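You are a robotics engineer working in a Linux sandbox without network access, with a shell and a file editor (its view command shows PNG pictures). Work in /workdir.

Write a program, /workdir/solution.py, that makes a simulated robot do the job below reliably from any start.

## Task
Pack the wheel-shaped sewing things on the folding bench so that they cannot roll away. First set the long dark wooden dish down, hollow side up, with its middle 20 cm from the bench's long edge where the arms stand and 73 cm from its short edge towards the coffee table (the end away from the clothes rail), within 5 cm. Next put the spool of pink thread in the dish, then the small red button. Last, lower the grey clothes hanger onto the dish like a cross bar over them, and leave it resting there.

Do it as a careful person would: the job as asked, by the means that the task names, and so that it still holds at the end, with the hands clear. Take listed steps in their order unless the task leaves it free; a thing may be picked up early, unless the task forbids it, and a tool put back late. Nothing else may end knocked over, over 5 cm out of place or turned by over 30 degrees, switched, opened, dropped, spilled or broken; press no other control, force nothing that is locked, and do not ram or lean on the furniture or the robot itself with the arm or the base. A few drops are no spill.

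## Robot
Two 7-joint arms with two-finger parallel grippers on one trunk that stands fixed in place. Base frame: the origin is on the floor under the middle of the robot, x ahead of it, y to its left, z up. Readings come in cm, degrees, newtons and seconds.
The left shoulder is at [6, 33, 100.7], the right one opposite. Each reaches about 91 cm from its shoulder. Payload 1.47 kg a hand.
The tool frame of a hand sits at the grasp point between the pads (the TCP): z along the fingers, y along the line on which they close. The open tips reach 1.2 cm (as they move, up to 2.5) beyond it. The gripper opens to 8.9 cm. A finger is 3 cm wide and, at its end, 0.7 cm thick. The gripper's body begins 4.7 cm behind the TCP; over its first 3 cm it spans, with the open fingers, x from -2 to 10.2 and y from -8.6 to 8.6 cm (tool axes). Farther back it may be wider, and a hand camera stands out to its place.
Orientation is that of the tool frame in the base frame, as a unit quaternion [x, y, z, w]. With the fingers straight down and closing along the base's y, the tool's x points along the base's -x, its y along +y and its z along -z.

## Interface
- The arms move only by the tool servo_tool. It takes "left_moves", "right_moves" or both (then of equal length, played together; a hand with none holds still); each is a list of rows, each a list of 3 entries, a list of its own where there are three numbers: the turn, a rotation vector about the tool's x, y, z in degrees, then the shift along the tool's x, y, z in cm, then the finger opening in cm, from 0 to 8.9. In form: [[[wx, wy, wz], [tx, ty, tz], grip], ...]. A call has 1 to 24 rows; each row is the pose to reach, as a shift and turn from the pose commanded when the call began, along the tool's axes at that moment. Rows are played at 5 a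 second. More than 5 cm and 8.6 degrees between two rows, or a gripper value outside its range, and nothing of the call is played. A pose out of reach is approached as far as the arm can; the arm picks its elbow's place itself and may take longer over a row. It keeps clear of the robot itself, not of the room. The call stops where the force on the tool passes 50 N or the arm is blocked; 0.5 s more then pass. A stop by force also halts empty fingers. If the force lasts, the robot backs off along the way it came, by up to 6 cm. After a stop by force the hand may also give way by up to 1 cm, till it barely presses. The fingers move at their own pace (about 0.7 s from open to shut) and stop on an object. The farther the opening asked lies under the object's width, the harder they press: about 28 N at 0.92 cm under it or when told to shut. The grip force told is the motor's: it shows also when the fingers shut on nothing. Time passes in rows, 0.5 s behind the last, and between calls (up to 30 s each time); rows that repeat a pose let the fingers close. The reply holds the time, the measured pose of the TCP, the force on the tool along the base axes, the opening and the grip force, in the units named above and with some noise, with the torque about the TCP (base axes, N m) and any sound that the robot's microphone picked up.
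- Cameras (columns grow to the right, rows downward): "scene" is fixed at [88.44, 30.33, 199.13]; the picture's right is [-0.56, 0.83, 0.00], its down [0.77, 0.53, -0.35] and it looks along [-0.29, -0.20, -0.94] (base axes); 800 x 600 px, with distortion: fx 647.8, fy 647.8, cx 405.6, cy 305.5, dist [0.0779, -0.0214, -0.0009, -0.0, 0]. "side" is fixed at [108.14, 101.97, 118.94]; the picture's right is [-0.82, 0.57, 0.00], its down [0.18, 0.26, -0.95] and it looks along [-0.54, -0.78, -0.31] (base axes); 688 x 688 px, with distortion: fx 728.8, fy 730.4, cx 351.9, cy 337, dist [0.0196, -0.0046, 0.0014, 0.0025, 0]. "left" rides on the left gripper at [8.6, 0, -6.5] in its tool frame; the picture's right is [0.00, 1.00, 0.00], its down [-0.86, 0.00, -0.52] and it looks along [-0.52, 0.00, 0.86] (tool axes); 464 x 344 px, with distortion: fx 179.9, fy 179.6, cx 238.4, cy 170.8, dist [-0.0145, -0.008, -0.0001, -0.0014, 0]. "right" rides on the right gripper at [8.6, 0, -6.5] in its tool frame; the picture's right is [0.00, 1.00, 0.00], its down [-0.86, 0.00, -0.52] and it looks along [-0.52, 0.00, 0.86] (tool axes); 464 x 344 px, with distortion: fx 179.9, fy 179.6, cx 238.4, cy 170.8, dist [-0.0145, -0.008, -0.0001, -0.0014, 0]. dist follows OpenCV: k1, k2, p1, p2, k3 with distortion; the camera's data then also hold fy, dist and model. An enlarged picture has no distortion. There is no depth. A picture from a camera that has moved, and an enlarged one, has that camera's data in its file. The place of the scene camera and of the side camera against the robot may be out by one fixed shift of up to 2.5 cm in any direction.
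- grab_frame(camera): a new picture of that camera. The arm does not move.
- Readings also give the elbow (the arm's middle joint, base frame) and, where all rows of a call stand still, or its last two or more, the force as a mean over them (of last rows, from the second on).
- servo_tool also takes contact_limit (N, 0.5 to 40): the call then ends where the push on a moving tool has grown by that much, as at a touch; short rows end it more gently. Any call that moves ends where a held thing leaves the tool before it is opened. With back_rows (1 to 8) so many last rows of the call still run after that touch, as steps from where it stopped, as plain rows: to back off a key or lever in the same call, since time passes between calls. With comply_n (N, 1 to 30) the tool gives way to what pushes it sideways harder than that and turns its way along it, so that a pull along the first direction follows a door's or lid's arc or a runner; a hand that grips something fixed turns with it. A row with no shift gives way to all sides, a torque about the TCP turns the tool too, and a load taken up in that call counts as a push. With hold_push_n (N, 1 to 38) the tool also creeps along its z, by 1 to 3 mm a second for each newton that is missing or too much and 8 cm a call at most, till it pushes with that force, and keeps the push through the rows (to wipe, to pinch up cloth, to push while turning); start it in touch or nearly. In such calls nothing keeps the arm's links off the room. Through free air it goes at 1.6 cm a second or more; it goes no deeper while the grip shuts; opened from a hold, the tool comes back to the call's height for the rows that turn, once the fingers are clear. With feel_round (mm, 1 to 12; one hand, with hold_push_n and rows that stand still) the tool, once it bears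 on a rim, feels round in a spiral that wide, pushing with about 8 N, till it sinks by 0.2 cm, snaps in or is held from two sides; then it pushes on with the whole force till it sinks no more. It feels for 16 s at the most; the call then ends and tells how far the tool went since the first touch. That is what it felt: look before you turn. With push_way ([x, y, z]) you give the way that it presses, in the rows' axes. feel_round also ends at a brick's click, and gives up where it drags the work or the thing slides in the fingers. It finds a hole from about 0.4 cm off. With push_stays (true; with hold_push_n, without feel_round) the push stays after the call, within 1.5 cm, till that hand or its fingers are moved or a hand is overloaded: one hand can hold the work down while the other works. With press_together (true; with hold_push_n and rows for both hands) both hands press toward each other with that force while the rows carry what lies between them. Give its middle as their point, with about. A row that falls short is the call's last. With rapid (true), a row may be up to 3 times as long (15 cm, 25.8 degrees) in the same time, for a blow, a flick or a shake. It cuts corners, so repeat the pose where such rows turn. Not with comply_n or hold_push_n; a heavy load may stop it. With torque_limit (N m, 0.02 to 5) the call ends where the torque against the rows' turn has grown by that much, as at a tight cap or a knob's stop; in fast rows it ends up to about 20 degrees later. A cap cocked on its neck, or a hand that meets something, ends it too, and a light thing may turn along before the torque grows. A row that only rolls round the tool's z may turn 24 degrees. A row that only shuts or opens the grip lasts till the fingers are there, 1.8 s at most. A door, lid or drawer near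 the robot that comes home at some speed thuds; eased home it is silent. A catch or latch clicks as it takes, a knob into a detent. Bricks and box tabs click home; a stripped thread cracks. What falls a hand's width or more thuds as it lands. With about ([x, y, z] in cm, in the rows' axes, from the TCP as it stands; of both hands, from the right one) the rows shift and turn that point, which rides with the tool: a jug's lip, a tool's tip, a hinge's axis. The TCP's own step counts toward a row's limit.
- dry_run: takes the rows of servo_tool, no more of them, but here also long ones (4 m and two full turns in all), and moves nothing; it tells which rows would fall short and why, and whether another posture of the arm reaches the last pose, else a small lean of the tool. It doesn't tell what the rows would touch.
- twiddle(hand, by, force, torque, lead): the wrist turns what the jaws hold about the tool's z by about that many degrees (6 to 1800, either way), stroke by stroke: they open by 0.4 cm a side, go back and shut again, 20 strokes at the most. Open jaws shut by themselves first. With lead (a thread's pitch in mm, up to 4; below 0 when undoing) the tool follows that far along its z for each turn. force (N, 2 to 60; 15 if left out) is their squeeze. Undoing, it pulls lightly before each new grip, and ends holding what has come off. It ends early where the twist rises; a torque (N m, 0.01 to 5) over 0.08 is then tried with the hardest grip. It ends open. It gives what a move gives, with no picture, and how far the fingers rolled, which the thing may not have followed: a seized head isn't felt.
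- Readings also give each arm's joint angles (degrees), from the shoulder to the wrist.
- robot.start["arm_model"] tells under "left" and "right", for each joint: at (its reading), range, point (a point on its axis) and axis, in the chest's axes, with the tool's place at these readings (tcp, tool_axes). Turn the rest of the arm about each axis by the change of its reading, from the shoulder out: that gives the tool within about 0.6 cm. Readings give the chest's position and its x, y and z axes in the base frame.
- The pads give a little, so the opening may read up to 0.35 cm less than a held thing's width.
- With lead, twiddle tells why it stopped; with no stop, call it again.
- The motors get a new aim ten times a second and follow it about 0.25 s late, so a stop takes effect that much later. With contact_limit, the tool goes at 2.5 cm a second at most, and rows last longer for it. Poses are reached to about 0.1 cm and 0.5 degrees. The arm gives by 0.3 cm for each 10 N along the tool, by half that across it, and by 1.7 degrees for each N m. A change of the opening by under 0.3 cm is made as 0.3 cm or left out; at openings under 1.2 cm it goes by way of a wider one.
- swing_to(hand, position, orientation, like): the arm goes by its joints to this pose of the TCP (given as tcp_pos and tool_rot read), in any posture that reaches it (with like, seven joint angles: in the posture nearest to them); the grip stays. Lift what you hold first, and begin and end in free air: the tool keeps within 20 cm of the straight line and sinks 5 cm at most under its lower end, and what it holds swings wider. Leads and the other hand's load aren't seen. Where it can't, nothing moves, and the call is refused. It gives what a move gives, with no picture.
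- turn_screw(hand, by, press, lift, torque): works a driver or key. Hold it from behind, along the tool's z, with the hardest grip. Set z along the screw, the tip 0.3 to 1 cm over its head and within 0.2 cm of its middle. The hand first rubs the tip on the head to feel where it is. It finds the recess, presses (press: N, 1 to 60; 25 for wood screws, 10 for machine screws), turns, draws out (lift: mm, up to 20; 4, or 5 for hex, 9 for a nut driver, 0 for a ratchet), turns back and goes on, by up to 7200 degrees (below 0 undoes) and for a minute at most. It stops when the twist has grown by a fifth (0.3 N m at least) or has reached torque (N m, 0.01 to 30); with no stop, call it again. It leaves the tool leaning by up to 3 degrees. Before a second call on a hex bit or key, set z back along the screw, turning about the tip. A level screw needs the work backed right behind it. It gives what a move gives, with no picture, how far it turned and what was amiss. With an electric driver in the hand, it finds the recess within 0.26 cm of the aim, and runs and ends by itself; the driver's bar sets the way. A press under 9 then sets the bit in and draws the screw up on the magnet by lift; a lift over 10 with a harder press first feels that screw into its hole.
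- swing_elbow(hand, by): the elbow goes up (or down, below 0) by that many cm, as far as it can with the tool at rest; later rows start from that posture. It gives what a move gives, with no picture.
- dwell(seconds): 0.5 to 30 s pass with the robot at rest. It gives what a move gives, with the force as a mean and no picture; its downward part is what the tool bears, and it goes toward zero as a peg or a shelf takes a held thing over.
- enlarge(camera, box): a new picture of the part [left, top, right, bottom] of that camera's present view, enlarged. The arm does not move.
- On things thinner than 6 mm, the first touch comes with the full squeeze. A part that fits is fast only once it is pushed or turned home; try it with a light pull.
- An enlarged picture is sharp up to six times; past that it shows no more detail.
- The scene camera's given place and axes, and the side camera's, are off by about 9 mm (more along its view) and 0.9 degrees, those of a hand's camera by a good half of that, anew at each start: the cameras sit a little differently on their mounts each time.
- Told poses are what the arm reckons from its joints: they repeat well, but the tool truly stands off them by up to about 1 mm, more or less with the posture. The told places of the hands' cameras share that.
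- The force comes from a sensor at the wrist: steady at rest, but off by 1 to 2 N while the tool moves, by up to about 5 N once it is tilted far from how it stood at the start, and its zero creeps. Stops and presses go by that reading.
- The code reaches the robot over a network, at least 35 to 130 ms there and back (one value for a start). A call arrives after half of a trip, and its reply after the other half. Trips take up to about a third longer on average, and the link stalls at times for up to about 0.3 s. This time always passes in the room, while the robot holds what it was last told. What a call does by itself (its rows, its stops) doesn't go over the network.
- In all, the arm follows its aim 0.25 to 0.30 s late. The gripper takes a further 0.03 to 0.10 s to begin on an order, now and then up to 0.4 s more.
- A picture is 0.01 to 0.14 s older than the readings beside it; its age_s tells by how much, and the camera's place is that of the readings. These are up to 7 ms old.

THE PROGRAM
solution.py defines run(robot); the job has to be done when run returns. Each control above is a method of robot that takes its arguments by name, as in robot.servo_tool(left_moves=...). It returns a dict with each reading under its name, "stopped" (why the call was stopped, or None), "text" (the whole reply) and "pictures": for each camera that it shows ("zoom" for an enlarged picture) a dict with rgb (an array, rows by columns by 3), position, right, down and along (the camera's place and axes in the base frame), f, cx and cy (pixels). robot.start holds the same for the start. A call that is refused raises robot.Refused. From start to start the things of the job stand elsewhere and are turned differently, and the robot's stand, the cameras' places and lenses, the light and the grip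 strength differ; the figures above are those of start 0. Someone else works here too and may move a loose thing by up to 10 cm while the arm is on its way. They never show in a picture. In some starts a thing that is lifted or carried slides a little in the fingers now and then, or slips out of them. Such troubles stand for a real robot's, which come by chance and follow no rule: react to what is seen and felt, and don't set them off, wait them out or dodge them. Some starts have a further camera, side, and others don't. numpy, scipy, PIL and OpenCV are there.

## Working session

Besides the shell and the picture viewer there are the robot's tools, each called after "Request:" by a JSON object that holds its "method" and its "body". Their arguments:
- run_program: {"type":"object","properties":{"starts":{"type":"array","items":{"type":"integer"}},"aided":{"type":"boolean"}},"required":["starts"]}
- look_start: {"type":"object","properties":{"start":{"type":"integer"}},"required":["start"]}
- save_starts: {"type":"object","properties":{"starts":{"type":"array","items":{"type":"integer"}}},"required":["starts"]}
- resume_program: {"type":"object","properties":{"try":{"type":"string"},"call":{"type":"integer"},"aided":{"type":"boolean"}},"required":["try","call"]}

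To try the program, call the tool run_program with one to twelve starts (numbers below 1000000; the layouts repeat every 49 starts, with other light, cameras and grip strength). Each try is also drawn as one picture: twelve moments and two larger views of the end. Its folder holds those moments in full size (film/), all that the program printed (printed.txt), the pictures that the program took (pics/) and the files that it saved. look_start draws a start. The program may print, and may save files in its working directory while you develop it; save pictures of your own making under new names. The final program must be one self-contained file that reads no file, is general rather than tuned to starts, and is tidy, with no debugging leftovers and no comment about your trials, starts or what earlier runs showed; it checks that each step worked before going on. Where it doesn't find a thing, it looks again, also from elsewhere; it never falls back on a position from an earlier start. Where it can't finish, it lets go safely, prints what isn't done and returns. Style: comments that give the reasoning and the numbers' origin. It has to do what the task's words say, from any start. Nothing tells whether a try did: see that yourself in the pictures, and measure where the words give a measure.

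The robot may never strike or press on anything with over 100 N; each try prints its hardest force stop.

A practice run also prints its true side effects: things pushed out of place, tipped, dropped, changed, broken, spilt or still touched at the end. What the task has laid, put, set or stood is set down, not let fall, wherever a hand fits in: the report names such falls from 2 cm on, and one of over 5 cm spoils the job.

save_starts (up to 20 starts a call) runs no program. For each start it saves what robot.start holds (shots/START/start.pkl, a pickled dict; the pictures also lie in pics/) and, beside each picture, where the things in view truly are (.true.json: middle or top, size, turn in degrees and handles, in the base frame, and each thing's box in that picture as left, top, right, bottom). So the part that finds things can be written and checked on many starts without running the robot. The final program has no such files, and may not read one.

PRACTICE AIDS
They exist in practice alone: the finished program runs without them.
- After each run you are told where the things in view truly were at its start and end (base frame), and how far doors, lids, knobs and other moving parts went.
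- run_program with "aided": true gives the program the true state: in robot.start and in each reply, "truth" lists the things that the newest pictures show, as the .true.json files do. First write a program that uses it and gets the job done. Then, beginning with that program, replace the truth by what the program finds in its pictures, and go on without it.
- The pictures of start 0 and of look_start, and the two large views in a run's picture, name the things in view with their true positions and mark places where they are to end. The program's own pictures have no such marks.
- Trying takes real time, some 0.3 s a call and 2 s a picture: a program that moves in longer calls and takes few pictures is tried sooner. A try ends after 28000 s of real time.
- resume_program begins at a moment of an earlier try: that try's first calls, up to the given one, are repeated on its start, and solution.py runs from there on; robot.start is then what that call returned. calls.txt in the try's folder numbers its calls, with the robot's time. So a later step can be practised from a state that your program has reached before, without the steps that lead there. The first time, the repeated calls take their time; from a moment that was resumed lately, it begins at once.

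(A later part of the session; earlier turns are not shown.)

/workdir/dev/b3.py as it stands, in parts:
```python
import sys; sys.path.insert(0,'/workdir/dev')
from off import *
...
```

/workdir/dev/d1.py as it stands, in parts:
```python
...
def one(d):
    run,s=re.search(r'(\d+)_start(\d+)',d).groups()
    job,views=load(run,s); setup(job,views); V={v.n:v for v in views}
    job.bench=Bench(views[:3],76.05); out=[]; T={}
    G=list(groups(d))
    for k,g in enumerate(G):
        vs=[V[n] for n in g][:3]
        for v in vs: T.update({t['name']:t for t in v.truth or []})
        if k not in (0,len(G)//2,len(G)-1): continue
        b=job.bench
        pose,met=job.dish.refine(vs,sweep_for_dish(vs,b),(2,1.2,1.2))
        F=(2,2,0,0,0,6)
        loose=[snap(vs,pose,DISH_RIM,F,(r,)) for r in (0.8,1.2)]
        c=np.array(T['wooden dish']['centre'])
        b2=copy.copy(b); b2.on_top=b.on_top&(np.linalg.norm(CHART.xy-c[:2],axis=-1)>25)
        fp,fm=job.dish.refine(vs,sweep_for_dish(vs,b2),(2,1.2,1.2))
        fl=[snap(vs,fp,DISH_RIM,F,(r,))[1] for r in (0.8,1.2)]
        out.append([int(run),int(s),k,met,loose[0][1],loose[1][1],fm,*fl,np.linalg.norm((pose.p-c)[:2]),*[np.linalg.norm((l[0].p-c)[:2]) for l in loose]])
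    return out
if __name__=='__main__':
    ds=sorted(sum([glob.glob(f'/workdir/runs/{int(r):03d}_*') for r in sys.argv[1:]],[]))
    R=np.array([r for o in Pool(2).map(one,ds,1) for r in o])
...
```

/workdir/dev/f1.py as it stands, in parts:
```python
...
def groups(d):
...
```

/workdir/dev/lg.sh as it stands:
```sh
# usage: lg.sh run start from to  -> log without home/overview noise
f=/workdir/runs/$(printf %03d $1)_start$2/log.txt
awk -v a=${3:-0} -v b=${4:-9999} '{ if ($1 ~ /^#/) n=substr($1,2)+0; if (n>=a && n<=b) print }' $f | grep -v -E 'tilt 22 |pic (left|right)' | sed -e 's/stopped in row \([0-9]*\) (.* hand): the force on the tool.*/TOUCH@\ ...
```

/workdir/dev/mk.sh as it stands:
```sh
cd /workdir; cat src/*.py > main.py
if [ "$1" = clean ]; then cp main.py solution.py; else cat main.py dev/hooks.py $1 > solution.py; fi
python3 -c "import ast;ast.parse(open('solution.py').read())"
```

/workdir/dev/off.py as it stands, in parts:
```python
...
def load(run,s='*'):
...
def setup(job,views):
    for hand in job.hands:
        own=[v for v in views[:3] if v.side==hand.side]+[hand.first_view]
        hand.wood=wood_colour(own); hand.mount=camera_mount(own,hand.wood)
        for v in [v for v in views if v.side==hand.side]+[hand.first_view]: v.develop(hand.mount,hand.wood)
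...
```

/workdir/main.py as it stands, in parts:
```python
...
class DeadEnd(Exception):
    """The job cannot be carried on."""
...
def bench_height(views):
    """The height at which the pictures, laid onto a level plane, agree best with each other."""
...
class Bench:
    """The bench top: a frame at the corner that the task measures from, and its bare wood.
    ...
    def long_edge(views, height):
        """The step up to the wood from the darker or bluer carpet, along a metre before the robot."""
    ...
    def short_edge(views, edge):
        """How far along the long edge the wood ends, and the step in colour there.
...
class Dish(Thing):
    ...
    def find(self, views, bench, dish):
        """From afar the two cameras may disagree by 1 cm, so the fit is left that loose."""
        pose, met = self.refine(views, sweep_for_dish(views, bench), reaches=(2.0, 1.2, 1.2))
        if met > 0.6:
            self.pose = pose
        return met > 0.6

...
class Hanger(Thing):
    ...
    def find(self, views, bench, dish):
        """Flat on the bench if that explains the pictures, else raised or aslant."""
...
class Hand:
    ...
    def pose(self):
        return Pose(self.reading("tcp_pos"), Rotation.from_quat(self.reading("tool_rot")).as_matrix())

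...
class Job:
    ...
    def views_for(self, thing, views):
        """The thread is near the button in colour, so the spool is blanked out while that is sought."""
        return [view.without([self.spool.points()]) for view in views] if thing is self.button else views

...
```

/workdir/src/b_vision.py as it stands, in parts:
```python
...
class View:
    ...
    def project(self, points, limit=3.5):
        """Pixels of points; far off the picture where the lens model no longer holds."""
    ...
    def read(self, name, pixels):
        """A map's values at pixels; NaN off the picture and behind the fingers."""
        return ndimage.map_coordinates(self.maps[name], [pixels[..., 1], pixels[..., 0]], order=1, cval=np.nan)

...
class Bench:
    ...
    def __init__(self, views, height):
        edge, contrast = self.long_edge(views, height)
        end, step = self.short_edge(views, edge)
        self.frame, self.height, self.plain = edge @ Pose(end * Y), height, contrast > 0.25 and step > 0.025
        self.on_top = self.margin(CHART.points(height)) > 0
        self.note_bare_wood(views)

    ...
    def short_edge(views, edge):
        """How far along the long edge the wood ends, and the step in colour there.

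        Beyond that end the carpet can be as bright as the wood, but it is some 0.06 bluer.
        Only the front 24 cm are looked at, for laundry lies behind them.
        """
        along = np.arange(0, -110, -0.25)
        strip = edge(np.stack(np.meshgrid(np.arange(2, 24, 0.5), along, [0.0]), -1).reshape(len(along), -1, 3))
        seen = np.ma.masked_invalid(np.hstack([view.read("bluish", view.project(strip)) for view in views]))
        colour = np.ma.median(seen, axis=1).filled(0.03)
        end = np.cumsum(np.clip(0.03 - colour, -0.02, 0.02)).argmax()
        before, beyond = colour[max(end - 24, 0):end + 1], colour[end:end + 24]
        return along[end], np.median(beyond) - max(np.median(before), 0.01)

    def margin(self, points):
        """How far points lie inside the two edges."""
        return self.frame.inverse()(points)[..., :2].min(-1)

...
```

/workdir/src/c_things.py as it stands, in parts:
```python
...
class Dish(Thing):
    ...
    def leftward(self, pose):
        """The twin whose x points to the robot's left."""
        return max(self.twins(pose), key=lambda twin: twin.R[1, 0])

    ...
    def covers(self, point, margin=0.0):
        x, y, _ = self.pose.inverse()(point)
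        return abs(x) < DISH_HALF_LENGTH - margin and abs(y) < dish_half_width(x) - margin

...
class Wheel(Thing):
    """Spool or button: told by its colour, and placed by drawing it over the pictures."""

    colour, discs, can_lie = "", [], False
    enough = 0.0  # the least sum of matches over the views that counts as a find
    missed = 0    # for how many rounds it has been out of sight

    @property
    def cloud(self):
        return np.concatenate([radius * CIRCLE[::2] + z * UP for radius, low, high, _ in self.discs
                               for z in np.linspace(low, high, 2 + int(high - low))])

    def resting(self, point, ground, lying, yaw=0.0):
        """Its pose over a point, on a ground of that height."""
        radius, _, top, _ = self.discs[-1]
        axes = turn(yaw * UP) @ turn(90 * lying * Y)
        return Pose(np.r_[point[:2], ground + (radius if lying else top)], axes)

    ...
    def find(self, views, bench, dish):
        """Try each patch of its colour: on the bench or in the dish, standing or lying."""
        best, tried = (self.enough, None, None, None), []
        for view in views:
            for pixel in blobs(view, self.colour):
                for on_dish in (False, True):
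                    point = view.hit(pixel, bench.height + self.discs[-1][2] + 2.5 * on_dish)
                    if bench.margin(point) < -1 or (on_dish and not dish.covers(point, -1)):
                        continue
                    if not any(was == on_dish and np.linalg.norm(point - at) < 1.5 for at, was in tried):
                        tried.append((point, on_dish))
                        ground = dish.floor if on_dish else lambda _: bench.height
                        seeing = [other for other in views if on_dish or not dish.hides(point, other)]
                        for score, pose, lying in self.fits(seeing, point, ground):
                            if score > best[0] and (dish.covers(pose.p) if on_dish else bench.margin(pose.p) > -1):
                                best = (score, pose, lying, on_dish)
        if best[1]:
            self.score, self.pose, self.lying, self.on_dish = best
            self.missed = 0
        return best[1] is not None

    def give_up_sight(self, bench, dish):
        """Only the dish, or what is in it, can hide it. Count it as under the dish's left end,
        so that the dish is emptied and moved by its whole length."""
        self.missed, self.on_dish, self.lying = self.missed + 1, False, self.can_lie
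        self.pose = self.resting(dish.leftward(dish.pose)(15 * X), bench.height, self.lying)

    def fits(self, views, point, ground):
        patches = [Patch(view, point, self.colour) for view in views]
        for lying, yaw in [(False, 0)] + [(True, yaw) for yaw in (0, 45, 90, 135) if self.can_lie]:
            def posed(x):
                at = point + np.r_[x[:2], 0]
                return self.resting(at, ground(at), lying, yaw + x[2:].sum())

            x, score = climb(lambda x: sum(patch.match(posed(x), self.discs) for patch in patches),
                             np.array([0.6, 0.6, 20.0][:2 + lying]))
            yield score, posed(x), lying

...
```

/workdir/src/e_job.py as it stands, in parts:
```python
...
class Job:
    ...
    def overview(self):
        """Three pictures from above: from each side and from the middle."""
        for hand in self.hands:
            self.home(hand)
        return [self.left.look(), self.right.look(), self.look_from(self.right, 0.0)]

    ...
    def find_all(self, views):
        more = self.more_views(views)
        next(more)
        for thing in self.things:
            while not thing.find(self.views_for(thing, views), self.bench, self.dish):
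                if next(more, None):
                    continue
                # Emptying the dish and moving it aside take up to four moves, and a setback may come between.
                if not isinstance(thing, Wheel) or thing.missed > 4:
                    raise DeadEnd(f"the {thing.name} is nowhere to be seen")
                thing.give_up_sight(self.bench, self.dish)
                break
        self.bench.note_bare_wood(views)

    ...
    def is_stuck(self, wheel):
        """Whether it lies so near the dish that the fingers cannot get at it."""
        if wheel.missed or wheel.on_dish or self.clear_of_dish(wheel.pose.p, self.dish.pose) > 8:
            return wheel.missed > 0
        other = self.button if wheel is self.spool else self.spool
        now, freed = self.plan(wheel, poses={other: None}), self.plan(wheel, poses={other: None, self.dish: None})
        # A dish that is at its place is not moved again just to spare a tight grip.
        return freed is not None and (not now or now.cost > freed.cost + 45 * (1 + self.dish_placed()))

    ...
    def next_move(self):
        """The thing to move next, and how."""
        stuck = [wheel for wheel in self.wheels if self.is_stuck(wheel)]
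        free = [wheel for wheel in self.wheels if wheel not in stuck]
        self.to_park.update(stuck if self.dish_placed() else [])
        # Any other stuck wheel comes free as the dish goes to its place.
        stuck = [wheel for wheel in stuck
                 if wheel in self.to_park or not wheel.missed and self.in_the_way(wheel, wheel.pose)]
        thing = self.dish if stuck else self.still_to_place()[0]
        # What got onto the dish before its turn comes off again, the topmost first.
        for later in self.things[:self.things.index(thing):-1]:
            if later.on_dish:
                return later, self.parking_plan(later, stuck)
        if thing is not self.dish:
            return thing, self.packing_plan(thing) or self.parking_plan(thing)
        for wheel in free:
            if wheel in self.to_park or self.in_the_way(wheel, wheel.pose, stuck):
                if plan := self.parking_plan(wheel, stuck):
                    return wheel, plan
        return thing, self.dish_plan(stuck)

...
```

```bash
cd /workdir && sh dev/lg.sh 18 70 0 92 | grep -E "PLAN|FOUND|spool|button \[|dish \[" | cut -c1-190; ls runs/018_start70/film | head -20
```

```text
FOUND (1.0s)
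  dish [70.08, 14.26, 76.25] yaw 90.1 | err [0.08, 0.16] z 80.6 yaw -90.0 tilt 0
  spool [65.58, -10.35, 78.4] yaw 0.0 sc 1.98 | err [0.18, 0.25] z 78.1 yaw -54.0 tilt 0
  button [59.72, 7.07, 76.45] yaw 0.0 sc 0.93 | err [0.12, 0.17] z 76.2 yaw -140.0 tilt 0
FOUND (1.0s)
  dish [70.07, 14.25, 76.2] yaw 90.1 | err [0.07, 0.15] z 80.6 yaw -90.0 tilt 0
  spool [65.54, -10.38, 78.35] yaw 0.0 sc 1.97 | err [0.14, 0.22] z 78.1 yaw -54.0 tilt 0
  button [59.7, 6.94, 76.4] yaw 0.0 sc 0.94 | err [0.1, 0.04] z 76.2 yaw -140.0 tilt 0
PLAN (1.2s) spool right cost 20 from [64.55, -11.36, 79.85] yaw 45 tilt 35 to [60.79, -7.7, 79.85] yaw 30 tilt 35 on False
  CHECK spool [65.53, -10.47, 78.35] yaw 0.0 sc 0.74 | err [0.13, 0.13] z 78.1 yaw -54.0 tilt 0
FOUND (1.0s)
  dish [70.13, 14.22, 76.2] yaw 90.1 | err [0.13, 0.12] z 80.6 yaw -90.0 tilt 0
  spool [62.05, -6.87, 78.35] yaw 0.0 sc 2.06 | err [0.15, 0.23] z 78.1 yaw -69.0 tilt 0
  button [59.71, 6.97, 76.4] yaw 0.0 sc 0.98 | err [0.11, 0.07] z 76.2 yaw -140.0 tilt 0
PLAN (2.0s) button right cost 32 from [59.87, 6.97, 78.77] yaw 0 tilt 5 to [60.14, 1.08, 78.77] yaw 30 tilt 5 on False
  CHECK button [59.83, 6.95, 76.4] yaw 0.0 sc 0.71 | err [0.23, 0.05] z 76.2 yaw -140.0 tilt 0
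FOUND (1.0s)
  dish [70.12, 14.2, 76.2] yaw 90.1 | err [0.12, 0.1] z 80.6 yaw -90.0 tilt 0
  spool [62.02, -6.87, 78.35] yaw 0.0 sc 2.06 | err [0.12, 0.23] z 78.1 yaw -69.0 tilt 0
  button [59.84, 1.02, 76.4] yaw 0.0 sc 0.92 | err [0.14, 0.12] z 76.2 yaw -110.0 tilt 0
PLAN (0.7s) dish left cost 14 from [64.52, 14.19, 80.0] yaw 90 tilt 60 to [66.65, 8.0, 80.0] yaw 90 tilt 60 on True
  CHECK dish [70.0, 13.96, 76.2] yaw 90.1 | err [-0.0, -0.14] z 80.6 yaw -90.0 tilt 0
  CHECK dish [70.21, 13.99, 76.2] yaw 89.9 | err [0.21, -0.11] z 80.6 yaw -90.0 tilt 0
      ~~ wooden dish [70.0, 14.1, 80.6] yaw -90.0 tilt 0 -> [70.4, 14.1, 80.9] yaw -91.0 tilt 4
      ~~ wooden dish [72.7, 8.1, 80.9] yaw -91.0 tilt 5 -> [72.3, 8.1, 80.6] yaw -91.0 tilt 0
FOUND (1.1s)
  dish [72.37, 8.25, 76.2] yaw 88.7 | err [0.07, 0.15] z 80.6 yaw -91.0 tilt 0
  spool [61.95, -6.84, 78.35] yaw 0.0 sc 2.14 | err [0.05, 0.26] z 78.1 yaw -69.0 tilt 0
  button [59.79, 1.15, 76.4] yaw 0.0 sc 0.91 | err [0.09, 0.25] z 76.2 yaw -110.0 tilt 0
PLAN (0.4s) spool left cost 12 from [61.15, -6.63, 79.79] yaw -15 tilt 20 to [71.57, 8.48, 81.94] yaw -16 tilt 20 on True
  CHECK spool [61.93, -6.89, 78.35] yaw 0.0 sc 0.64 | err [0.03, 0.21] z 78.1 yaw -69.0 tilt 0
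      ~~ thread spool [58.0, 1.5, 77.4] yaw -166.0 tilt 90 -> [37.6, 15.7, 2.2] yaw 63.0 tilt 180
00_0s.png
01_22s.png
02_47s.png
03_65s.png
04_90s.png
05_116s.png
06_141s.png
07_179s.png
08_216s.png
09_253s.png
10_317s.png
11_361s.png
```

```bash
cd /workdir && python3 - <<'E'
p='src/b_vision.py'; s=open(p).read()
old=s[s.index('        Beyond that end the carpet can be'):s.index('    def margin(self, points):')]
new='''        Beyond that end the carpet can be as bright as the wood, but it is at least 0.04 bluer.
        The light's own hue drifts along the bench, so the wood's is taken from the stretch
        before. Only the front 24 cm are looked at, for laundry lies behind them.
        """
        along = np.arange(0, -110, -0.25)
        strip = edge(np.stack(np.meshgrid(np.arange(2, 24, 0.5), along, [0.0]), -1).reshape(len(along), -1, 3))
        seen = np.ma.masked_invalid(np.hstack([view.read("bluish", view.project(strip)) for view in views]))
        colour = np.ma.median(seen, axis=1)
        colour = (colour - np.ma.median(colour[abs(along + 40) < 20])).filled(0.025)
        end = np.cumsum(np.clip(0.025 - colour, -0.02, 0.02)).argmax()
        before, beyond = colour[max(end - 24, 0):end + 1], colour[end:end + 24]
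        return along[end], np.median(beyond) - max(np.median(before), 0)

'''
s=s.replace(old,new).replace("contrast > 0.25 and step > 0.025","contrast > 0.25 and step > 0.026")
open(p,'w').write(s)

p='src/c_things.py'; s=open(p).read()
s=s.replace('''    enough = 0.0  # the least sum of matches over the views that counts as a find
    missed = 0    # for how many rounds it has been out of sight
''','''    enough = 0.0    # the least sum of matches over the views that counts as a find
    hidden = False  # out of sight, and taken to be under the dish
''')
s=s.replace("            self.missed = 0\n","            self.hidden = False\n")
old=s[s.index('    def give_up_sight'):s.index('    def fits(self')]
new='''    def may_be_hidden(self, bench, dish):
        """Only the dish, or what is in it, can hide it. So it is counted as under the dish's left end,
        till the dish has been emptied and moved by its whole length."""
        if not self.hidden:
            self.hidden, self.on_dish, self.lying = True, False, self.can_lie
            self.pose = self.resting(dish.leftward(dish.pose)(15 * X), bench.height, self.lying)
        return dish.covers(self.pose.p, -5)

'''
s=s.replace(old,new); open(p,'w').write(s)

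p='src/e_job.py'; s=open(p).read()
s=s.replace('''                # Emptying the dish and moving it aside take up to four moves, and a setback may come between.
                if not isinstance(thing, Wheel) or thing.missed > 4:
                    raise DeadEnd(f"the {thing.name} is nowhere to be seen")
                thing.give_up_sight(self.bench, self.dish)
                break
''','''                if isinstance(thing, Wheel) and thing.may_be_hidden(self.bench, self.dish):
                    break
                raise DeadEnd(f"the {thing.name} is nowhere to be seen")
''')
s=s.replace("wheel.missed or wheel.on_dish","wheel.hidden or wheel.on_dish").replace("return wheel.missed > 0","return wheel.hidden").replace("not wheel.missed","not wheel.hidden")
open(p,'w').write(s)
E
grep -n "missed" src/*.py dev/sim.py
cat > dev/look_only.py <<'E'
def _work(s): s.overview()
Job.work=_work
E
sh dev/mk.sh dev/look_only.py
python3 - <<'E'
print([n for n in range(98,98+49*4) if n%49<36][:108])
E
```

```text
[98, 99, 100, 101, 102, 103, 104, 105, 106, 107, 108, 109, 110, 111, 112, 113, 114, 115, 116, 117, 118, 119, 120, 121, 122, 123, 124, 125, 126, 127, 128, 129, 130, 131, 132, 133, 147, 148, 149, 150, 151, 152, 153, 154, 155, 156, 157, 158, 159, 160, 161, 162, 163, 164, 165, 166, 167, 168, 169, 170, 171, 172, 173, 174, 175, 176, 177, 178, 179, 180, 181, 182, 196, 197, 198, 199, 200, 201, 202, 203, 204, 205, 206, 207, 208, 209, 210, 211, 212, 213, 214, 215, 216, 217, 218, 219, 220, 221, 222, 223, 224, 225, 226, 227, 228, 229, 230, 231]
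```

Request:
{"method": "run_program", "body": {"starts": [98,99,100,101,102,103,104,105,106,107,108,109], "aided": true}}

```text
start 98: the program ran to its end; ended at 12 s after 7 calls; force stops 0; side effects: none; picture: runs/019_start98/film.png
truly, at the start (base frame, cm): wooden dish middle [65.6, 50.9, 80.6], turned -90.0 degrees; front of the bench top [65.0, 0.0, 76.0], turned -90.0 degrees; thread spool middle [69.3, 10.6, 78.1], turned 26.0 degrees; button middle [63.0, 8.0, 76.2], turned 135.0 degrees; clothes hanger middle [59.2, -40.0, 76.4], turned -90.0 degrees
truly, at the end (base frame, cm): wooden dish middle [65.6, 50.9, 80.6], turned -90.0 degrees; front of the bench top [65.0, 0.0, 76.0], turned -90.0 degrees; thread spool middle [69.3, 10.6, 78.1], turned 26.0 degrees; button middle [63.0, 8.0, 76.2], turned 135.0 degrees; clothes hanger middle [59.2, -40.0, 76.4], turned -90.0 degrees
 => Done

start 99: the program ran to its end; ended at 11 s after 7 calls; force stops 0; side effects: none; picture: runs/019_start99/film.png
truly, at the start (base frame, cm): wooden dish middle [56.6, 35.8, 80.6], turned -111.0 degrees; front of the bench top [60.0, 5.0, 76.0], turned -90.0 degrees; thread spool middle [57.1, 9.7, 78.1], turned 44.0 degrees; button middle [57.1, 2.9, 76.2], turned -138.0 degrees; clothes hanger middle [54.2, -35.0, 76.4], turned -90.0 degrees
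truly, at the end (base frame, cm): wooden dish middle [56.6, 35.8, 80.6], turned -111.0 degrees; front of the bench top [60.0, 5.0, 76.0], turned -90.0 degrees; thread spool middle [57.1, 9.7, 78.1], turned 44.0 degrees; button middle [57.1, 2.9, 76.2], turned -138.0 degrees; clothes hanger middle [54.2, -35.0, 76.4], turned -90.0 degrees; guest towel middle [83.5, -40.8, 76.8], its own corners [[79.7, -22.8, 76.5], [75.8, -51.7, 76.3], [87.1, -58.4, 76.3], [91.3, -29.8, 77.7]], 41% lying open
 => Done

start 100: the program ran to its end; ended at 12 s after 7 calls; force stops 0; side effects: none; picture: runs/019_start100/film.png
truly, at the start (base frame, cm): wooden dish middle [56.0, 42.8, 80.6], turned -106.0 degrees; front of the bench top [60.0, -5.0, 76.0], turned -90.0 degrees; thread spool middle [57.4, -4.2, 78.1], turned -44.0 degrees; button middle [50.6, 5.9, 76.2], turned -32.0 degrees; clothes hanger middle [54.2, -45.0, 76.4], turned -90.0 degrees
truly, at the end (base frame, cm): wooden dish middle [56.0, 42.8, 80.6], turned -106.0 degrees; front of the bench top [60.0, -5.0, 76.0], turned -90.0 degrees; thread spool middle [57.4, -4.2, 78.1], turned -44.0 degrees; button middle [50.6, 5.9, 76.2], turned -32.0 degrees; clothes hanger middle [54.2, -45.0, 76.4], turned -90.0 degrees
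 => Done

start 101: the program ran to its end; ended at 11 s after 7 calls; force stops 0; side effects: none; picture: runs/019_start101/film.png
truly, at the start (base frame, cm): wooden dish middle [63.5, 36.2, 80.6], turned -97.0 degrees; front of the bench top [60.0, 5.0, 76.0], turned -90.0 degrees; thread spool middle [53.0, 5.1, 78.1], turned 121.0 degrees; button middle [66.3, 4.3, 76.2], turned 173.0 degrees; clothes hanger middle [54.2, -35.0, 76.4], turned -90.0 degrees
truly, at the end (base frame, cm): wooden dish middle [63.5, 36.2, 80.6], turned -97.0 degrees; front of the bench top [60.0, 5.0, 76.0], turned -90.0 degrees; thread spool middle [53.0, 5.1, 78.1], turned 121.0 degrees; button middle [66.3, 4.3, 76.2], turned 173.0 degrees; clothes hanger middle [54.2, -35.0, 76.4], turned -90.0 degrees; guest towel middle [83.5, -40.8, 76.8], its own corners [[79.7, -22.8, 76.5], [75.8, -51.7, 76.3], [87.1, -58.4, 76.3], [91.3, -29.8, 77.7]], 41% lying open
 => Done

start 102: the program ran to its end; ended at 12 s after 7 calls; force stops 0; side effects: none; picture: runs/019_start102/film.png
truly, at the start (base frame, cm): wooden dish middle [62.3, 22.8, 80.6], turned 95.0 degrees; front of the bench top [65.0, 0.0, 76.0], turned -90.0 degrees; thread spool middle [69.8, -2.8, 78.1], turned 62.0 degrees; button middle [64.7, -5.1, 76.2], turned -167.0 degrees; clothes hanger middle [59.2, -40.0, 76.4], turned -90.0 degrees
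truly, at the end (base frame, cm): wooden dish middle [62.3, 22.8, 80.6], turned 95.0 degrees; front of the bench top [65.0, 0.0, 76.0], turned -90.0 degrees; thread spool middle [69.8, -2.8, 78.1], turned 62.0 degrees; button middle [64.7, -5.1, 76.2], turned -167.0 degrees; clothes hanger middle [59.2, -40.0, 76.4], turned -90.0 degrees
 => Done

start 103: the program ran to its end; ended at 13 s after 7 calls; force stops 0; side effects: none; picture: runs/019_start103/film.png
truly, at the start (base frame, cm): wooden dish middle [66.9, 28.9, 80.6], turned 106.0 degrees; front of the bench top [65.0, 0.0, 76.0], turned -90.0 degrees; thread spool middle [60.9, 3.1, 78.1], turned -160.0 degrees; button middle [55.2, 2.6, 76.2], turned -8.0 degrees; clothes hanger middle [59.2, -40.0, 76.4], turned -90.0 degrees
truly, at the end (base frame, cm): wooden dish middle [66.9, 28.9, 80.6], turned 106.0 degrees; front of the bench top [65.0, 0.0, 76.0], turned -90.0 degrees; thread spool middle [60.9, 3.1, 78.1], turned -160.0 degrees; button middle [55.2, 2.6, 76.2], turned -8.0 degrees; clothes hanger middle [59.2, -40.0, 76.4], turned -90.0 degrees
 => Done

start 104: the program ran to its end; ended at 11 s after 7 calls; force stops 0; side effects: none; picture: runs/019_start104/film.png
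truly, at the start (base frame, cm): wooden dish middle [67.2, 53.9, 80.6], turned 95.0 degrees; front of the bench top [65.0, 0.0, 76.0], turned -90.0 degrees; thread spool middle [65.6, 7.6, 78.1], turned -129.0 degrees; button middle [62.0, 2.4, 76.2], turned 87.0 degrees; clothes hanger middle [59.2, -40.0, 76.4], turned -90.0 degrees
truly, at the end (base frame, cm): wooden dish middle [67.2, 53.9, 80.6], turned 95.0 degrees; front of the bench top [65.0, 0.0, 76.0], turned -90.0 degrees; thread spool middle [65.6, 7.6, 78.1], turned -129.0 degrees; button middle [62.0, 2.4, 76.2], turned 87.0 degrees; clothes hanger middle [59.2, -40.0, 76.4], turned -90.0 degrees
 => Done

start 105: the program ran to its end; ended at 11 s after 7 calls; force stops 0; side effects: none; picture: runs/019_start105/film.png
truly, at the start (base frame, cm): wooden dish middle [75.0, 24.3, 80.6], turned -90.0 degrees; front of the bench top [70.0, 5.0, 76.0], turned -90.0 degrees; thread spool middle [78.6, -5.9, 78.1], turned 134.0 degrees; button middle [60.0, -1.9, 76.2], turned -52.0 degrees; clothes hanger middle [64.2, -35.0, 76.4], turned -90.0 degrees
truly, at the end (base frame, cm): wooden dish middle [75.0, 24.3, 80.6], turned -90.0 degrees; front of the bench top [70.0, 5.0, 76.0], turned -90.0 degrees; thread spool middle [78.6, -5.9, 78.1], turned 134.0 degrees; button middle [60.0, -1.9, 76.2], turned -52.0 degrees; clothes hanger middle [64.2, -35.0, 76.4], turned -90.0 degrees
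 => Done

start 106: the program ran to its end; ended at 12 s after 7 calls; force stops 0; side effects: none; picture: runs/019_start106/film.png
truly, at the start (base frame, cm): wooden dish middle [60.3, 36.4, 80.6], turned 104.0 degrees; front of the bench top [60.0, 0.0, 76.0], turned -90.0 degrees; thread spool middle [67.2, -5.5, 78.1], turned -101.0 degrees; button middle [49.4, 10.0, 76.2], turned 16.0 degrees; clothes hanger middle [54.2, -40.0, 76.4], turned -90.0 degrees
truly, at the end (base frame, cm): wooden dish middle [60.3, 36.4, 80.6], turned 104.0 degrees; front of the bench top [60.0, 0.0, 76.0], turned -90.0 degrees; thread spool middle [67.2, -5.5, 78.1], turned -101.0 degrees; button middle [49.4, 10.0, 76.2], turned 16.0 degrees; clothes hanger middle [54.2, -40.0, 76.4], turned -90.0 degrees
 => Done

start 107: the program ran to its end; ended at 11 s after 7 calls; force stops 0; side effects: none; picture: runs/019_start107/film.png
truly, at the start (base frame, cm): wooden dish middle [66.7, 30.1, 80.6], turned -99.0 degrees; front of the bench top [60.0, -5.0, 76.0], turned -90.0 degrees; thread spool middle [59.8, -8.4, 78.1], turned 137.0 degrees; button middle [53.0, 19.9, 76.2], turned -90.0 degrees; clothes hanger middle [54.2, -45.0, 76.4], turned -90.0 degrees
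truly, at the end (base frame, cm): wooden dish middle [66.7, 30.1, 80.6], turned -99.0 degrees; front of the bench top [60.0, -5.0, 76.0], turned -90.0 degrees; thread spool middle [59.8, -8.4, 78.1], turned 137.0 degrees; button middle [53.0, 19.9, 76.2], turned -90.0 degrees; clothes hanger middle [54.2, -45.0, 76.4], turned -90.0 degrees
 => Done

start 108: the program ran to its end; ended at 13 s after 7 calls; force stops 0; side effects: none; picture: runs/019_start108/film.png
truly, at the start (base frame, cm): wooden dish middle [69.9, 45.3, 80.6], turned 85.0 degrees; front of the bench top [65.0, -5.0, 76.0], turned -90.0 degrees; thread spool middle [64.6, 5.3, 78.1], turned -139.0 degrees; button middle [58.0, 22.1, 76.2], turned -90.0 degrees; clothes hanger middle [59.2, -45.0, 76.4], turned -90.0 degrees
truly, at the end (base frame, cm): wooden dish middle [69.9, 45.3, 80.6], turned 85.0 degrees; front of the bench top [65.0, -5.0, 76.0], turned -90.0 degrees; thread spool middle [64.6, 5.3, 78.1], turned -139.0 degrees; button middle [58.0, 22.1, 76.2], turned -90.0 degrees; clothes hanger middle [59.2, -45.0, 76.4], turned -90.0 degrees
 => Done

start 109: the program ran to its end; ended at 12 s after 7 calls; force stops 0; side effects: none; picture: runs/019_start109/film.png
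truly, at the start (base frame, cm): wooden dish middle [59.0, 41.2, 80.6], turned 73.0 degrees; front of the bench top [60.0, -5.0, 76.0], turned -90.0 degrees; thread spool middle [57.3, -7.4, 78.1], turned -92.0 degrees; button middle [71.0, -1.1, 76.2], turned -120.0 degrees; clothes hanger middle [54.2, -45.0, 76.4], turned -90.0 degrees
truly, at the end (base frame, cm): wooden dish middle [59.0, 41.2, 80.6], turned 73.0 degrees; front of the bench top [60.0, -5.0, 76.0], turned -90.0 degrees; thread spool middle [57.3, -7.4, 78.1], turned -92.0 degrees; button middle [71.0, -1.1, 76.2], turned -120.0 degrees; clothes hanger middle [54.2, -45.0, 76.4], turned -90.0 degrees
 => Done
```

```bash
cd /workdir && sh dev/mk.sh && cat > dev/b2.py <<'E'
# survey check on the first three views of stored tries: prints the worst cases and the spread
import sys; sys.path.insert(0,'/workdir/dev')
from off import *
import json,re
from multiprocessing import Pool
def one(d):
    run,s=re.search(r'(\d+)_start(\d+)',d).groups(); s=int(s)
    job,views=load(run,s); setup(job,views); v=views[:3]
    T={}
    for f in glob.glob(f'/workdir/shots/{s%49}/pics/*.true.json'):
        for t in json.load(open(f))['things']: T[t['name']]=t
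    X0,Y0=T['front of the bench']['top'][:2]
    h=bench_height(v+[hand.first_view for hand in job.hands])
    out=[int(run),s,h-76]
    b0=Bench(v,h); b=Bench(v,76.)
    e,met=b.long_edge(v,h); end,step=b.short_edge(v,e)
    out+=[met,step,*(b.frame((20,73,0))[:2]-[X0+7,Y0+7])]
    job.bench=b0; errs=[]
    for t,name in zip(job.things,('wooden dish','thread spool','button','clothes hanger')):
        if isinstance(t,Wheel): t.enough=0.01
        ok=t.find(job.views_for(t,v),b0,job.dish)
        p=(t.pose((0,10.75,0)) if t is job.hanger else t.pose.p) if ok else np.zeros(3)
        errs.append(np.linalg.norm((p-T[name]['centre'])[:2]))
    return out+errs+[getattr(job.spool,'score',0),getattr(job.button,'score',0)]
if __name__=='__main__':
    ds=sorted(sum([glob.glob(f'/workdir/runs/{int(r):03d}_*') for r in sys.argv[1:]],[]))
    R=np.array(Pool(2).map(one,ds,1)); np.set_printoptions(precision=3,suppress=True,linewidth=200)
    print('run start dh long step gx gy e_dish e_spool e_button e_hanger s_spool s_button')
    worst=sorted(set(list(R[:,3].argsort()[:2])+list(R[:,4].argsort()[:2])+list((-R[:,7:11].max(1)).argsort()[:2])+list(R[:,11].argsort()[:2])+list(R[:,12].argsort()[:2])+list((-abs(R[:,2])).argsort()[:2])))
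    print(R[worst]); print(len(R)); print(np.percentile(R[:,2:],[0,10,50,90,100],axis=0))
E
time python3 dev/b2.py 13 14 15 18 19
```

```text
run start dh long step gx gy e_dish e_spool e_button e_hanger s_spool s_button
[[14.    20.     0.5    0.638  0.048  0.25   0.75   0.408  0.409  0.556  1.12   1.824  1.282]
 [14.     9.     0.25   0.734  0.044  0.25   0.     0.548  0.284  0.433  0.17   2.079  1.384]
 [15.    25.     1.25   0.661  0.058 -0.25   0.75   0.615  0.473  0.904  1.329  1.416  0.508]
 [15.    30.     1.     0.705  0.05  -0.25   0.5    0.498  0.239  0.482  0.44   1.532  0.862]
 [18.    50.     0.5    0.399  0.098  0.75   0.75   0.223  0.307  0.286  0.198  1.928  0.899]
 [18.    55.     0.75   0.733  0.06  -0.25   0.25   0.237  0.352  0.444  0.33   1.622  0.557]
 [19.    99.     0.     0.454  0.044  0.25  -0.75   0.278  0.435  0.415  0.536  1.87   0.854]]
56
[[-0.75   0.399  0.044 -0.36  -0.75   0.057  0.025  0.065  0.059  1.416  0.508]
 [-0.25   0.554  0.049 -0.25   0.     0.128  0.111  0.123  0.174  1.666  0.86 ]
 [ 0.25   0.689  0.056  0.25   0.25   0.235  0.285  0.297  0.365  1.938  1.259]
 [ 0.5    0.734  0.067  0.25   0.75   0.481  0.422  0.528  0.727  2.079  1.549]
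 [ 1.25   0.769  0.098  0.75   0.924  0.722  0.636  0.904  1.329  2.172  1.683]]
real	1m23.859s
user	2m35.816s
sys	0m8.663s
```

Request:
{"method": "run_program", "body": {"starts": [50,60,61,62,63,64,65,66,67,68,69,71], "aided": true}}

```text
start 50: the program ran to its end; ended at 284 s after 146 calls; force stops 0; side effects: none; picture: runs/020_start50/film.png
truly, at the start (base frame, cm): wooden dish middle [56.6, 35.8, 80.6], turned -111.0 degrees; front of the bench top [60.0, 5.0, 76.0], turned -90.0 degrees; thread spool middle [57.1, 9.7, 78.1], turned 44.0 degrees; button middle [57.1, 2.9, 76.2], turned -138.0 degrees; clothes hanger middle [54.2, -35.0, 76.4], turned -90.0 degrees
truly, at the end (base frame, cm): wooden dish middle [67.8, 12.2, 80.6], turned -88.0 degrees; front of the bench top [60.0, 5.0, 76.0], turned -90.0 degrees; thread spool middle [67.8, 12.4, 80.3], turned 1.0 degrees; button middle [68.4, 10.2, 78.4], turned 118.0 degrees; clothes hanger middle [67.6, 15.5, 81.2], turned -178.0 degrees; guest towel middle [83.5, -40.8, 76.8], its own corners [[79.7, -22.8, 76.5], [75.8, -51.7, 76.3], [87.1, -58.4, 76.3], [91.3, -29.8, 77.7]], 41% lying open
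s [the spool has been moved] s D S B H => Done

start 60: the program ran to its end; ended at 299 s after 150 calls; force stops 0; side effects: none; picture: runs/020_start60/film.png
truly, at the start (base frame, cm): wooden dish middle [59.0, 41.2, 80.6], turned 73.0 degrees; front of the bench top [60.0, -5.0, 76.0], turned -90.0 degrees; thread spool middle [57.3, -7.4, 78.1], turned -92.0 degrees; button middle [71.0, -1.1, 76.2], turned -120.0 degrees; clothes hanger middle [54.2, -45.0, 76.4], turned -90.0 degrees
truly, at the end (base frame, cm): wooden dish middle [67.2, 1.8, 80.6], turned 93.0 degrees; front of the bench top [60.0, -5.0, 76.0], turned -90.0 degrees; thread spool middle [67.2, 1.9, 80.3], turned -90.0 degrees; button middle [67.3, -0.6, 78.5], turned 41.0 degrees; clothes hanger middle [67.3, 4.7, 81.3], turned -178.0 degrees
b [the thing has left the fingers] D S B [the thing has left the fingers] B H => Done

start 61: the program ran to its end; ended at 290 s after 155 calls; force stops 0; side effects: none; picture: runs/020_start61/film.png
truly, at the start (base frame, cm): wooden dish middle [61.3, 44.7, 80.6], turned -94.0 degrees; front of the bench top [65.0, 0.0, 76.0], turned -90.0 degrees; thread spool middle [70.4, -2.9, 78.1], turned -90.0 degrees; button middle [72.4, 6.9, 76.2], turned -84.0 degrees; clothes hanger middle [59.2, -40.0, 76.4], turned -90.0 degrees
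truly, at the end (base frame, cm): wooden dish middle [72.2, 8.0, 80.6], turned -92.0 degrees; front of the bench top [65.0, 0.0, 76.0], turned -90.0 degrees; thread spool middle [72.3, 7.9, 80.3], turned -106.0 degrees; button middle [72.3, 2.9, 78.7], turned 138.0 degrees; clothes hanger middle [72.4, 10.8, 81.2], turned 177.0 degrees
s b D S B H => Done

start 62: the program ran to its end; ended at 260 s after 141 calls; force stops 0; side effects: none; picture: runs/020_start62/film.png
truly, at the start (base frame, cm): wooden dish middle [75.0, 37.8, 80.6], turned -90.0 degrees; front of the bench top [70.0, 0.0, 76.0], turned -90.0 degrees; thread spool middle [60.8, -3.6, 78.1], turned 145.0 degrees; button middle [74.3, 0.1, 76.2], turned 66.0 degrees; clothes hanger middle [64.2, -40.0, 76.4], turned -90.0 degrees
truly, at the end (base frame, cm): wooden dish middle [77.5, 6.7, 80.6], turned -87.0 degrees; front of the bench top [70.0, 0.0, 76.0], turned -90.0 degrees; thread spool middle [77.5, 6.6, 80.3], turned 144.0 degrees; button middle [77.6, 5.1, 79.0], turned -44.0 degrees; clothes hanger middle [77.2, 9.7, 81.2], turned -178.0 degrees
b D S [the spool has been moved] S B [the thing has left the fingers] H => Done

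start 63: the program ran to its end; ended at 266 s after 146 calls; force stops 0; side effects: none; picture: runs/020_start63/film.png
truly, at the start (base frame, cm): wooden dish middle [70.2, 28.8, 80.6], turned -81.0 degrees; front of the bench top [65.0, 0.0, 76.0], turned -90.0 degrees; thread spool middle [66.4, -5.5, 78.1], turned -40.0 degrees; button middle [57.4, 4.6, 76.2], turned -97.0 degrees; clothes hanger middle [59.2, -40.0, 76.4], turned -90.0 degrees
truly, at the end (base frame, cm): wooden dish middle [72.3, 7.3, 80.6], turned -89.0 degrees; front of the bench top [65.0, 0.0, 76.0], turned -90.0 degrees; thread spool middle [72.3, 7.2, 80.3], turned -21.0 degrees; button middle [72.5, 4.5, 78.5], turned -63.0 degrees; clothes hanger middle [72.2, 10.2, 81.2], turned -179.0 degrees
s [the spool has been moved] b D S B H => Done

start 64: the program ran to its end; ended at 295 s after 154 calls; force stops 0; side effects: none; picture: runs/020_start64/film.png
truly, at the start (base frame, cm): wooden dish middle [61.6, 37.8, 80.6], turned -80.0 degrees; front of the bench top [60.0, 0.0, 76.0], turned -90.0 degrees; thread spool middle [61.4, -9.4, 78.1], turned 76.0 degrees; button middle [51.6, -5.1, 76.2], turned 12.0 degrees; clothes hanger middle [54.2, -40.0, 76.4], turned -90.0 degrees
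truly, at the end (base frame, cm): wooden dish middle [67.5, 8.0, 80.6], turned -93.0 degrees; front of the bench top [60.0, 0.0, 76.0], turned -90.0 degrees; thread spool middle [67.8, 8.1, 80.3], turned 74.0 degrees; button middle [67.5, 5.6, 78.5], turned -16.0 degrees; clothes hanger middle [67.8, 10.8, 81.2], turned 177.0 degrees
s D [the thing has left the fingers] D S B H => Done

start 65: the program ran to its end; ended at 282 s after 145 calls; force stops 0; side effects: none; picture: runs/020_start65/film.png
truly, at the start (base frame, cm): wooden dish middle [69.1, 37.0, 80.6], turned -89.0 degrees; front of the bench top [60.0, 0.0, 76.0], turned -90.0 degrees; thread spool middle [62.6, 10.7, 78.1], turned -140.0 degrees; button middle [53.0, 26.3, 76.2], turned -90.0 degrees; clothes hanger middle [54.2, -40.0, 76.4], turned -90.0 degrees
truly, at the end (base frame, cm): wooden dish middle [67.4, 7.1, 80.6], turned -89.0 degrees; front of the bench top [60.0, 0.0, 76.0], turned -90.0 degrees; thread spool middle [67.6, 7.2, 80.2], turned -39.0 degrees; button middle [67.7, 2.4, 78.7], turned -37.0 degrees; clothes hanger middle [67.4, 9.9, 81.2], turned -179.0 degrees
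s D S [the spool has been moved] S B H => Done

start 66: the program ran to its end; ended at 257 s after 134 calls; force stops 0; side effects: none; picture: runs/020_start66/film.png
truly, at the start (base frame, cm): wooden dish middle [63.8, 50.4, 80.6], turned -78.0 degrees; front of the bench top [65.0, -5.0, 76.0], turned -90.0 degrees; thread spool middle [63.5, 5.3, 78.1], turned -42.0 degrees; button middle [58.0, 20.2, 76.2], turned -90.0 degrees; clothes hanger middle [59.2, -45.0, 76.4], turned -90.0 degrees
truly, at the end (base frame, cm): wooden dish middle [72.3, 1.7, 80.6], turned -88.0 degrees; front of the bench top [65.0, -5.0, 76.0], turned -90.0 degrees; thread spool middle [72.4, 1.6, 80.3], turned -70.0 degrees; button middle [73.4, -1.4, 78.5], turned -113.0 degrees; clothes hanger middle [72.4, 4.4, 81.2], turned -178.0 degrees
s D S B H => Done

start 67: the program ran to its end; ended at 319 s after 165 calls; force stops 0; side effects: none; picture: runs/020_start67/film.png
truly, at the start (base frame, cm): wooden dish middle [60.3, 31.2, 80.6], turned 119.0 degrees; front of the bench top [60.0, 0.0, 76.0], turned -90.0 degrees; thread spool middle [51.0, 3.4, 78.1], turned 91.0 degrees; button middle [52.5, 6.6, 76.2], turned 86.0 degrees; clothes hanger middle [54.2, -40.0, 76.4], turned -90.0 degrees
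truly, at the end (base frame, cm): wooden dish middle [67.4, 7.6, 80.6], turned 88.0 degrees; front of the bench top [60.0, 0.0, 76.0], turned -90.0 degrees; thread spool middle [67.4, 7.5, 80.3], turned 74.0 degrees; button middle [67.9, 4.5, 78.5], turned -135.0 degrees; clothes hanger middle [67.6, 10.6, 81.2], turned 178.0 degrees
s b D S [the fingers did not close on the spool] S B [the thing has left the fingers] H => Done

start 68: the program ran to its end; ended at 274 s after 147 calls; force stops 0; side effects: none; picture: runs/020_start68/film.png
truly, at the start (base frame, cm): wooden dish middle [67.5, 40.3, 80.6], turned -94.0 degrees; front of the bench top [65.0, 5.0, 76.0], turned -90.0 degrees; thread spool middle [57.4, 2.6, 78.1], turned -118.0 degrees; button middle [74.7, 9.3, 76.2], turned -6.0 degrees; clothes hanger middle [59.2, -35.0, 76.4], turned -90.0 degrees
truly, at the end (base frame, cm): wooden dish middle [72.4, 12.3, 80.6], turned -91.0 degrees; front of the bench top [65.0, 5.0, 76.0], turned -90.0 degrees; thread spool middle [72.5, 12.2, 80.3], turned -104.0 degrees; button middle [72.2, 8.3, 78.6], turned 63.0 degrees; clothes hanger middle [72.6, 15.1, 81.2], turned 179.0 degrees
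b D S [the spool has been moved] S B H => Done

start 69: the program ran to its end; ended at 1052 s after 538 calls; force stops 0; side effects: none; picture: runs/020_start69/film.png
truly, at the start (base frame, cm): wooden dish middle [69.4, 25.7, 80.6], turned -86.0 degrees; front of the bench top [65.0, 0.0, 76.0], turned -90.0 degrees; thread spool middle [74.4, -10.3, 78.1], turned 137.0 degrees; button middle [60.9, -1.8, 76.2], turned 115.0 degrees; clothes hanger middle [59.2, -40.0, 76.4], turned -90.0 degrees
truly, at the end (base frame, cm): wooden dish middle [72.8, 7.9, 80.6], turned -98.0 degrees; front of the bench top [65.0, 0.0, 76.0], turned -90.0 degrees; thread spool middle [82.0, -21.9, 77.4], turned 162.0 degrees; button middle [60.9, -1.8, 76.2], turned 115.0 degrees; clothes hanger middle [59.2, -40.0, 76.4], turned -90.0 degrees; washcloth middle [91.4, -8.8, 76.6], its own corners [[80.3, 3.6, 76.3], [84.8, -25.5, 76.3], [84.8, -20.8, 76.9], [89.1, 7.8, 76.3]], 59% lying open; guest towel middle [88.5, -45.8, 76.8], its own corners [[84.7, -27.8, 76.5], [80.8, -56.6, 76.3], [92.1, -63.3, 76.3], [96.3, -34.8, 77.7]], 41% lying open; rolled socks middle [112.7, -7.7, 78.1]
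s D S [the right hand did not get there (fell short)] S [the right hand did not get there (fell short)] S [the thing has left the fingers] d s D S [the right hand did not get there (fell short)] S [the right hand did not get there (fell short)] S [the right hand did not get there (fell short)] S [the right hand did not get there (fell short)] S [the right hand did not get there (fell short)] S [the right hand did not get there (fell short)] S [the right hand did not get there (fell short)] S [the right hand did not get there (fell short)] S [the right hand did not get there (fell short)] S [the right hand did not get there (fell short)] S [the right hand did not get there (fell short)] S [the right hand did not get there (fell short)] S [the right hand did not get there (fell short)] S [the right hand did not get there (fell short)] S [the right hand did not get there (fell short)] S [the right hand did not get there (fell short)] => Stopped, for there were too many setbacks. Not in place

start 71: the program ran to its end; ended at 289 s after 146 calls; force stops 0; side effects: none; picture: runs/020_start71/film.png
truly, at the start (base frame, cm): wooden dish middle [62.9, 29.4, 80.6], turned -86.0 degrees; front of the bench top [65.0, 0.0, 76.0], turned -90.0 degrees; thread spool middle [67.9, -2.0, 78.1], turned -85.0 degrees; button middle [57.7, 3.9, 76.2], turned 73.0 degrees; clothes hanger middle [59.2, -40.0, 76.4], turned -90.0 degrees
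truly, at the end (base frame, cm): wooden dish middle [72.2, 7.6, 80.6], turned -90.0 degrees; front of the bench top [65.0, 0.0, 76.0], turned -90.0 degrees; thread spool middle [72.5, 7.6, 80.2], turned -71.0 degrees; button middle [73.1, 5.1, 78.5], turned 166.0 degrees; clothes hanger middle [72.1, 10.6, 81.2], turned 180.0 degrees
s [the spool is no longer where it was] b D S B H => Done
```

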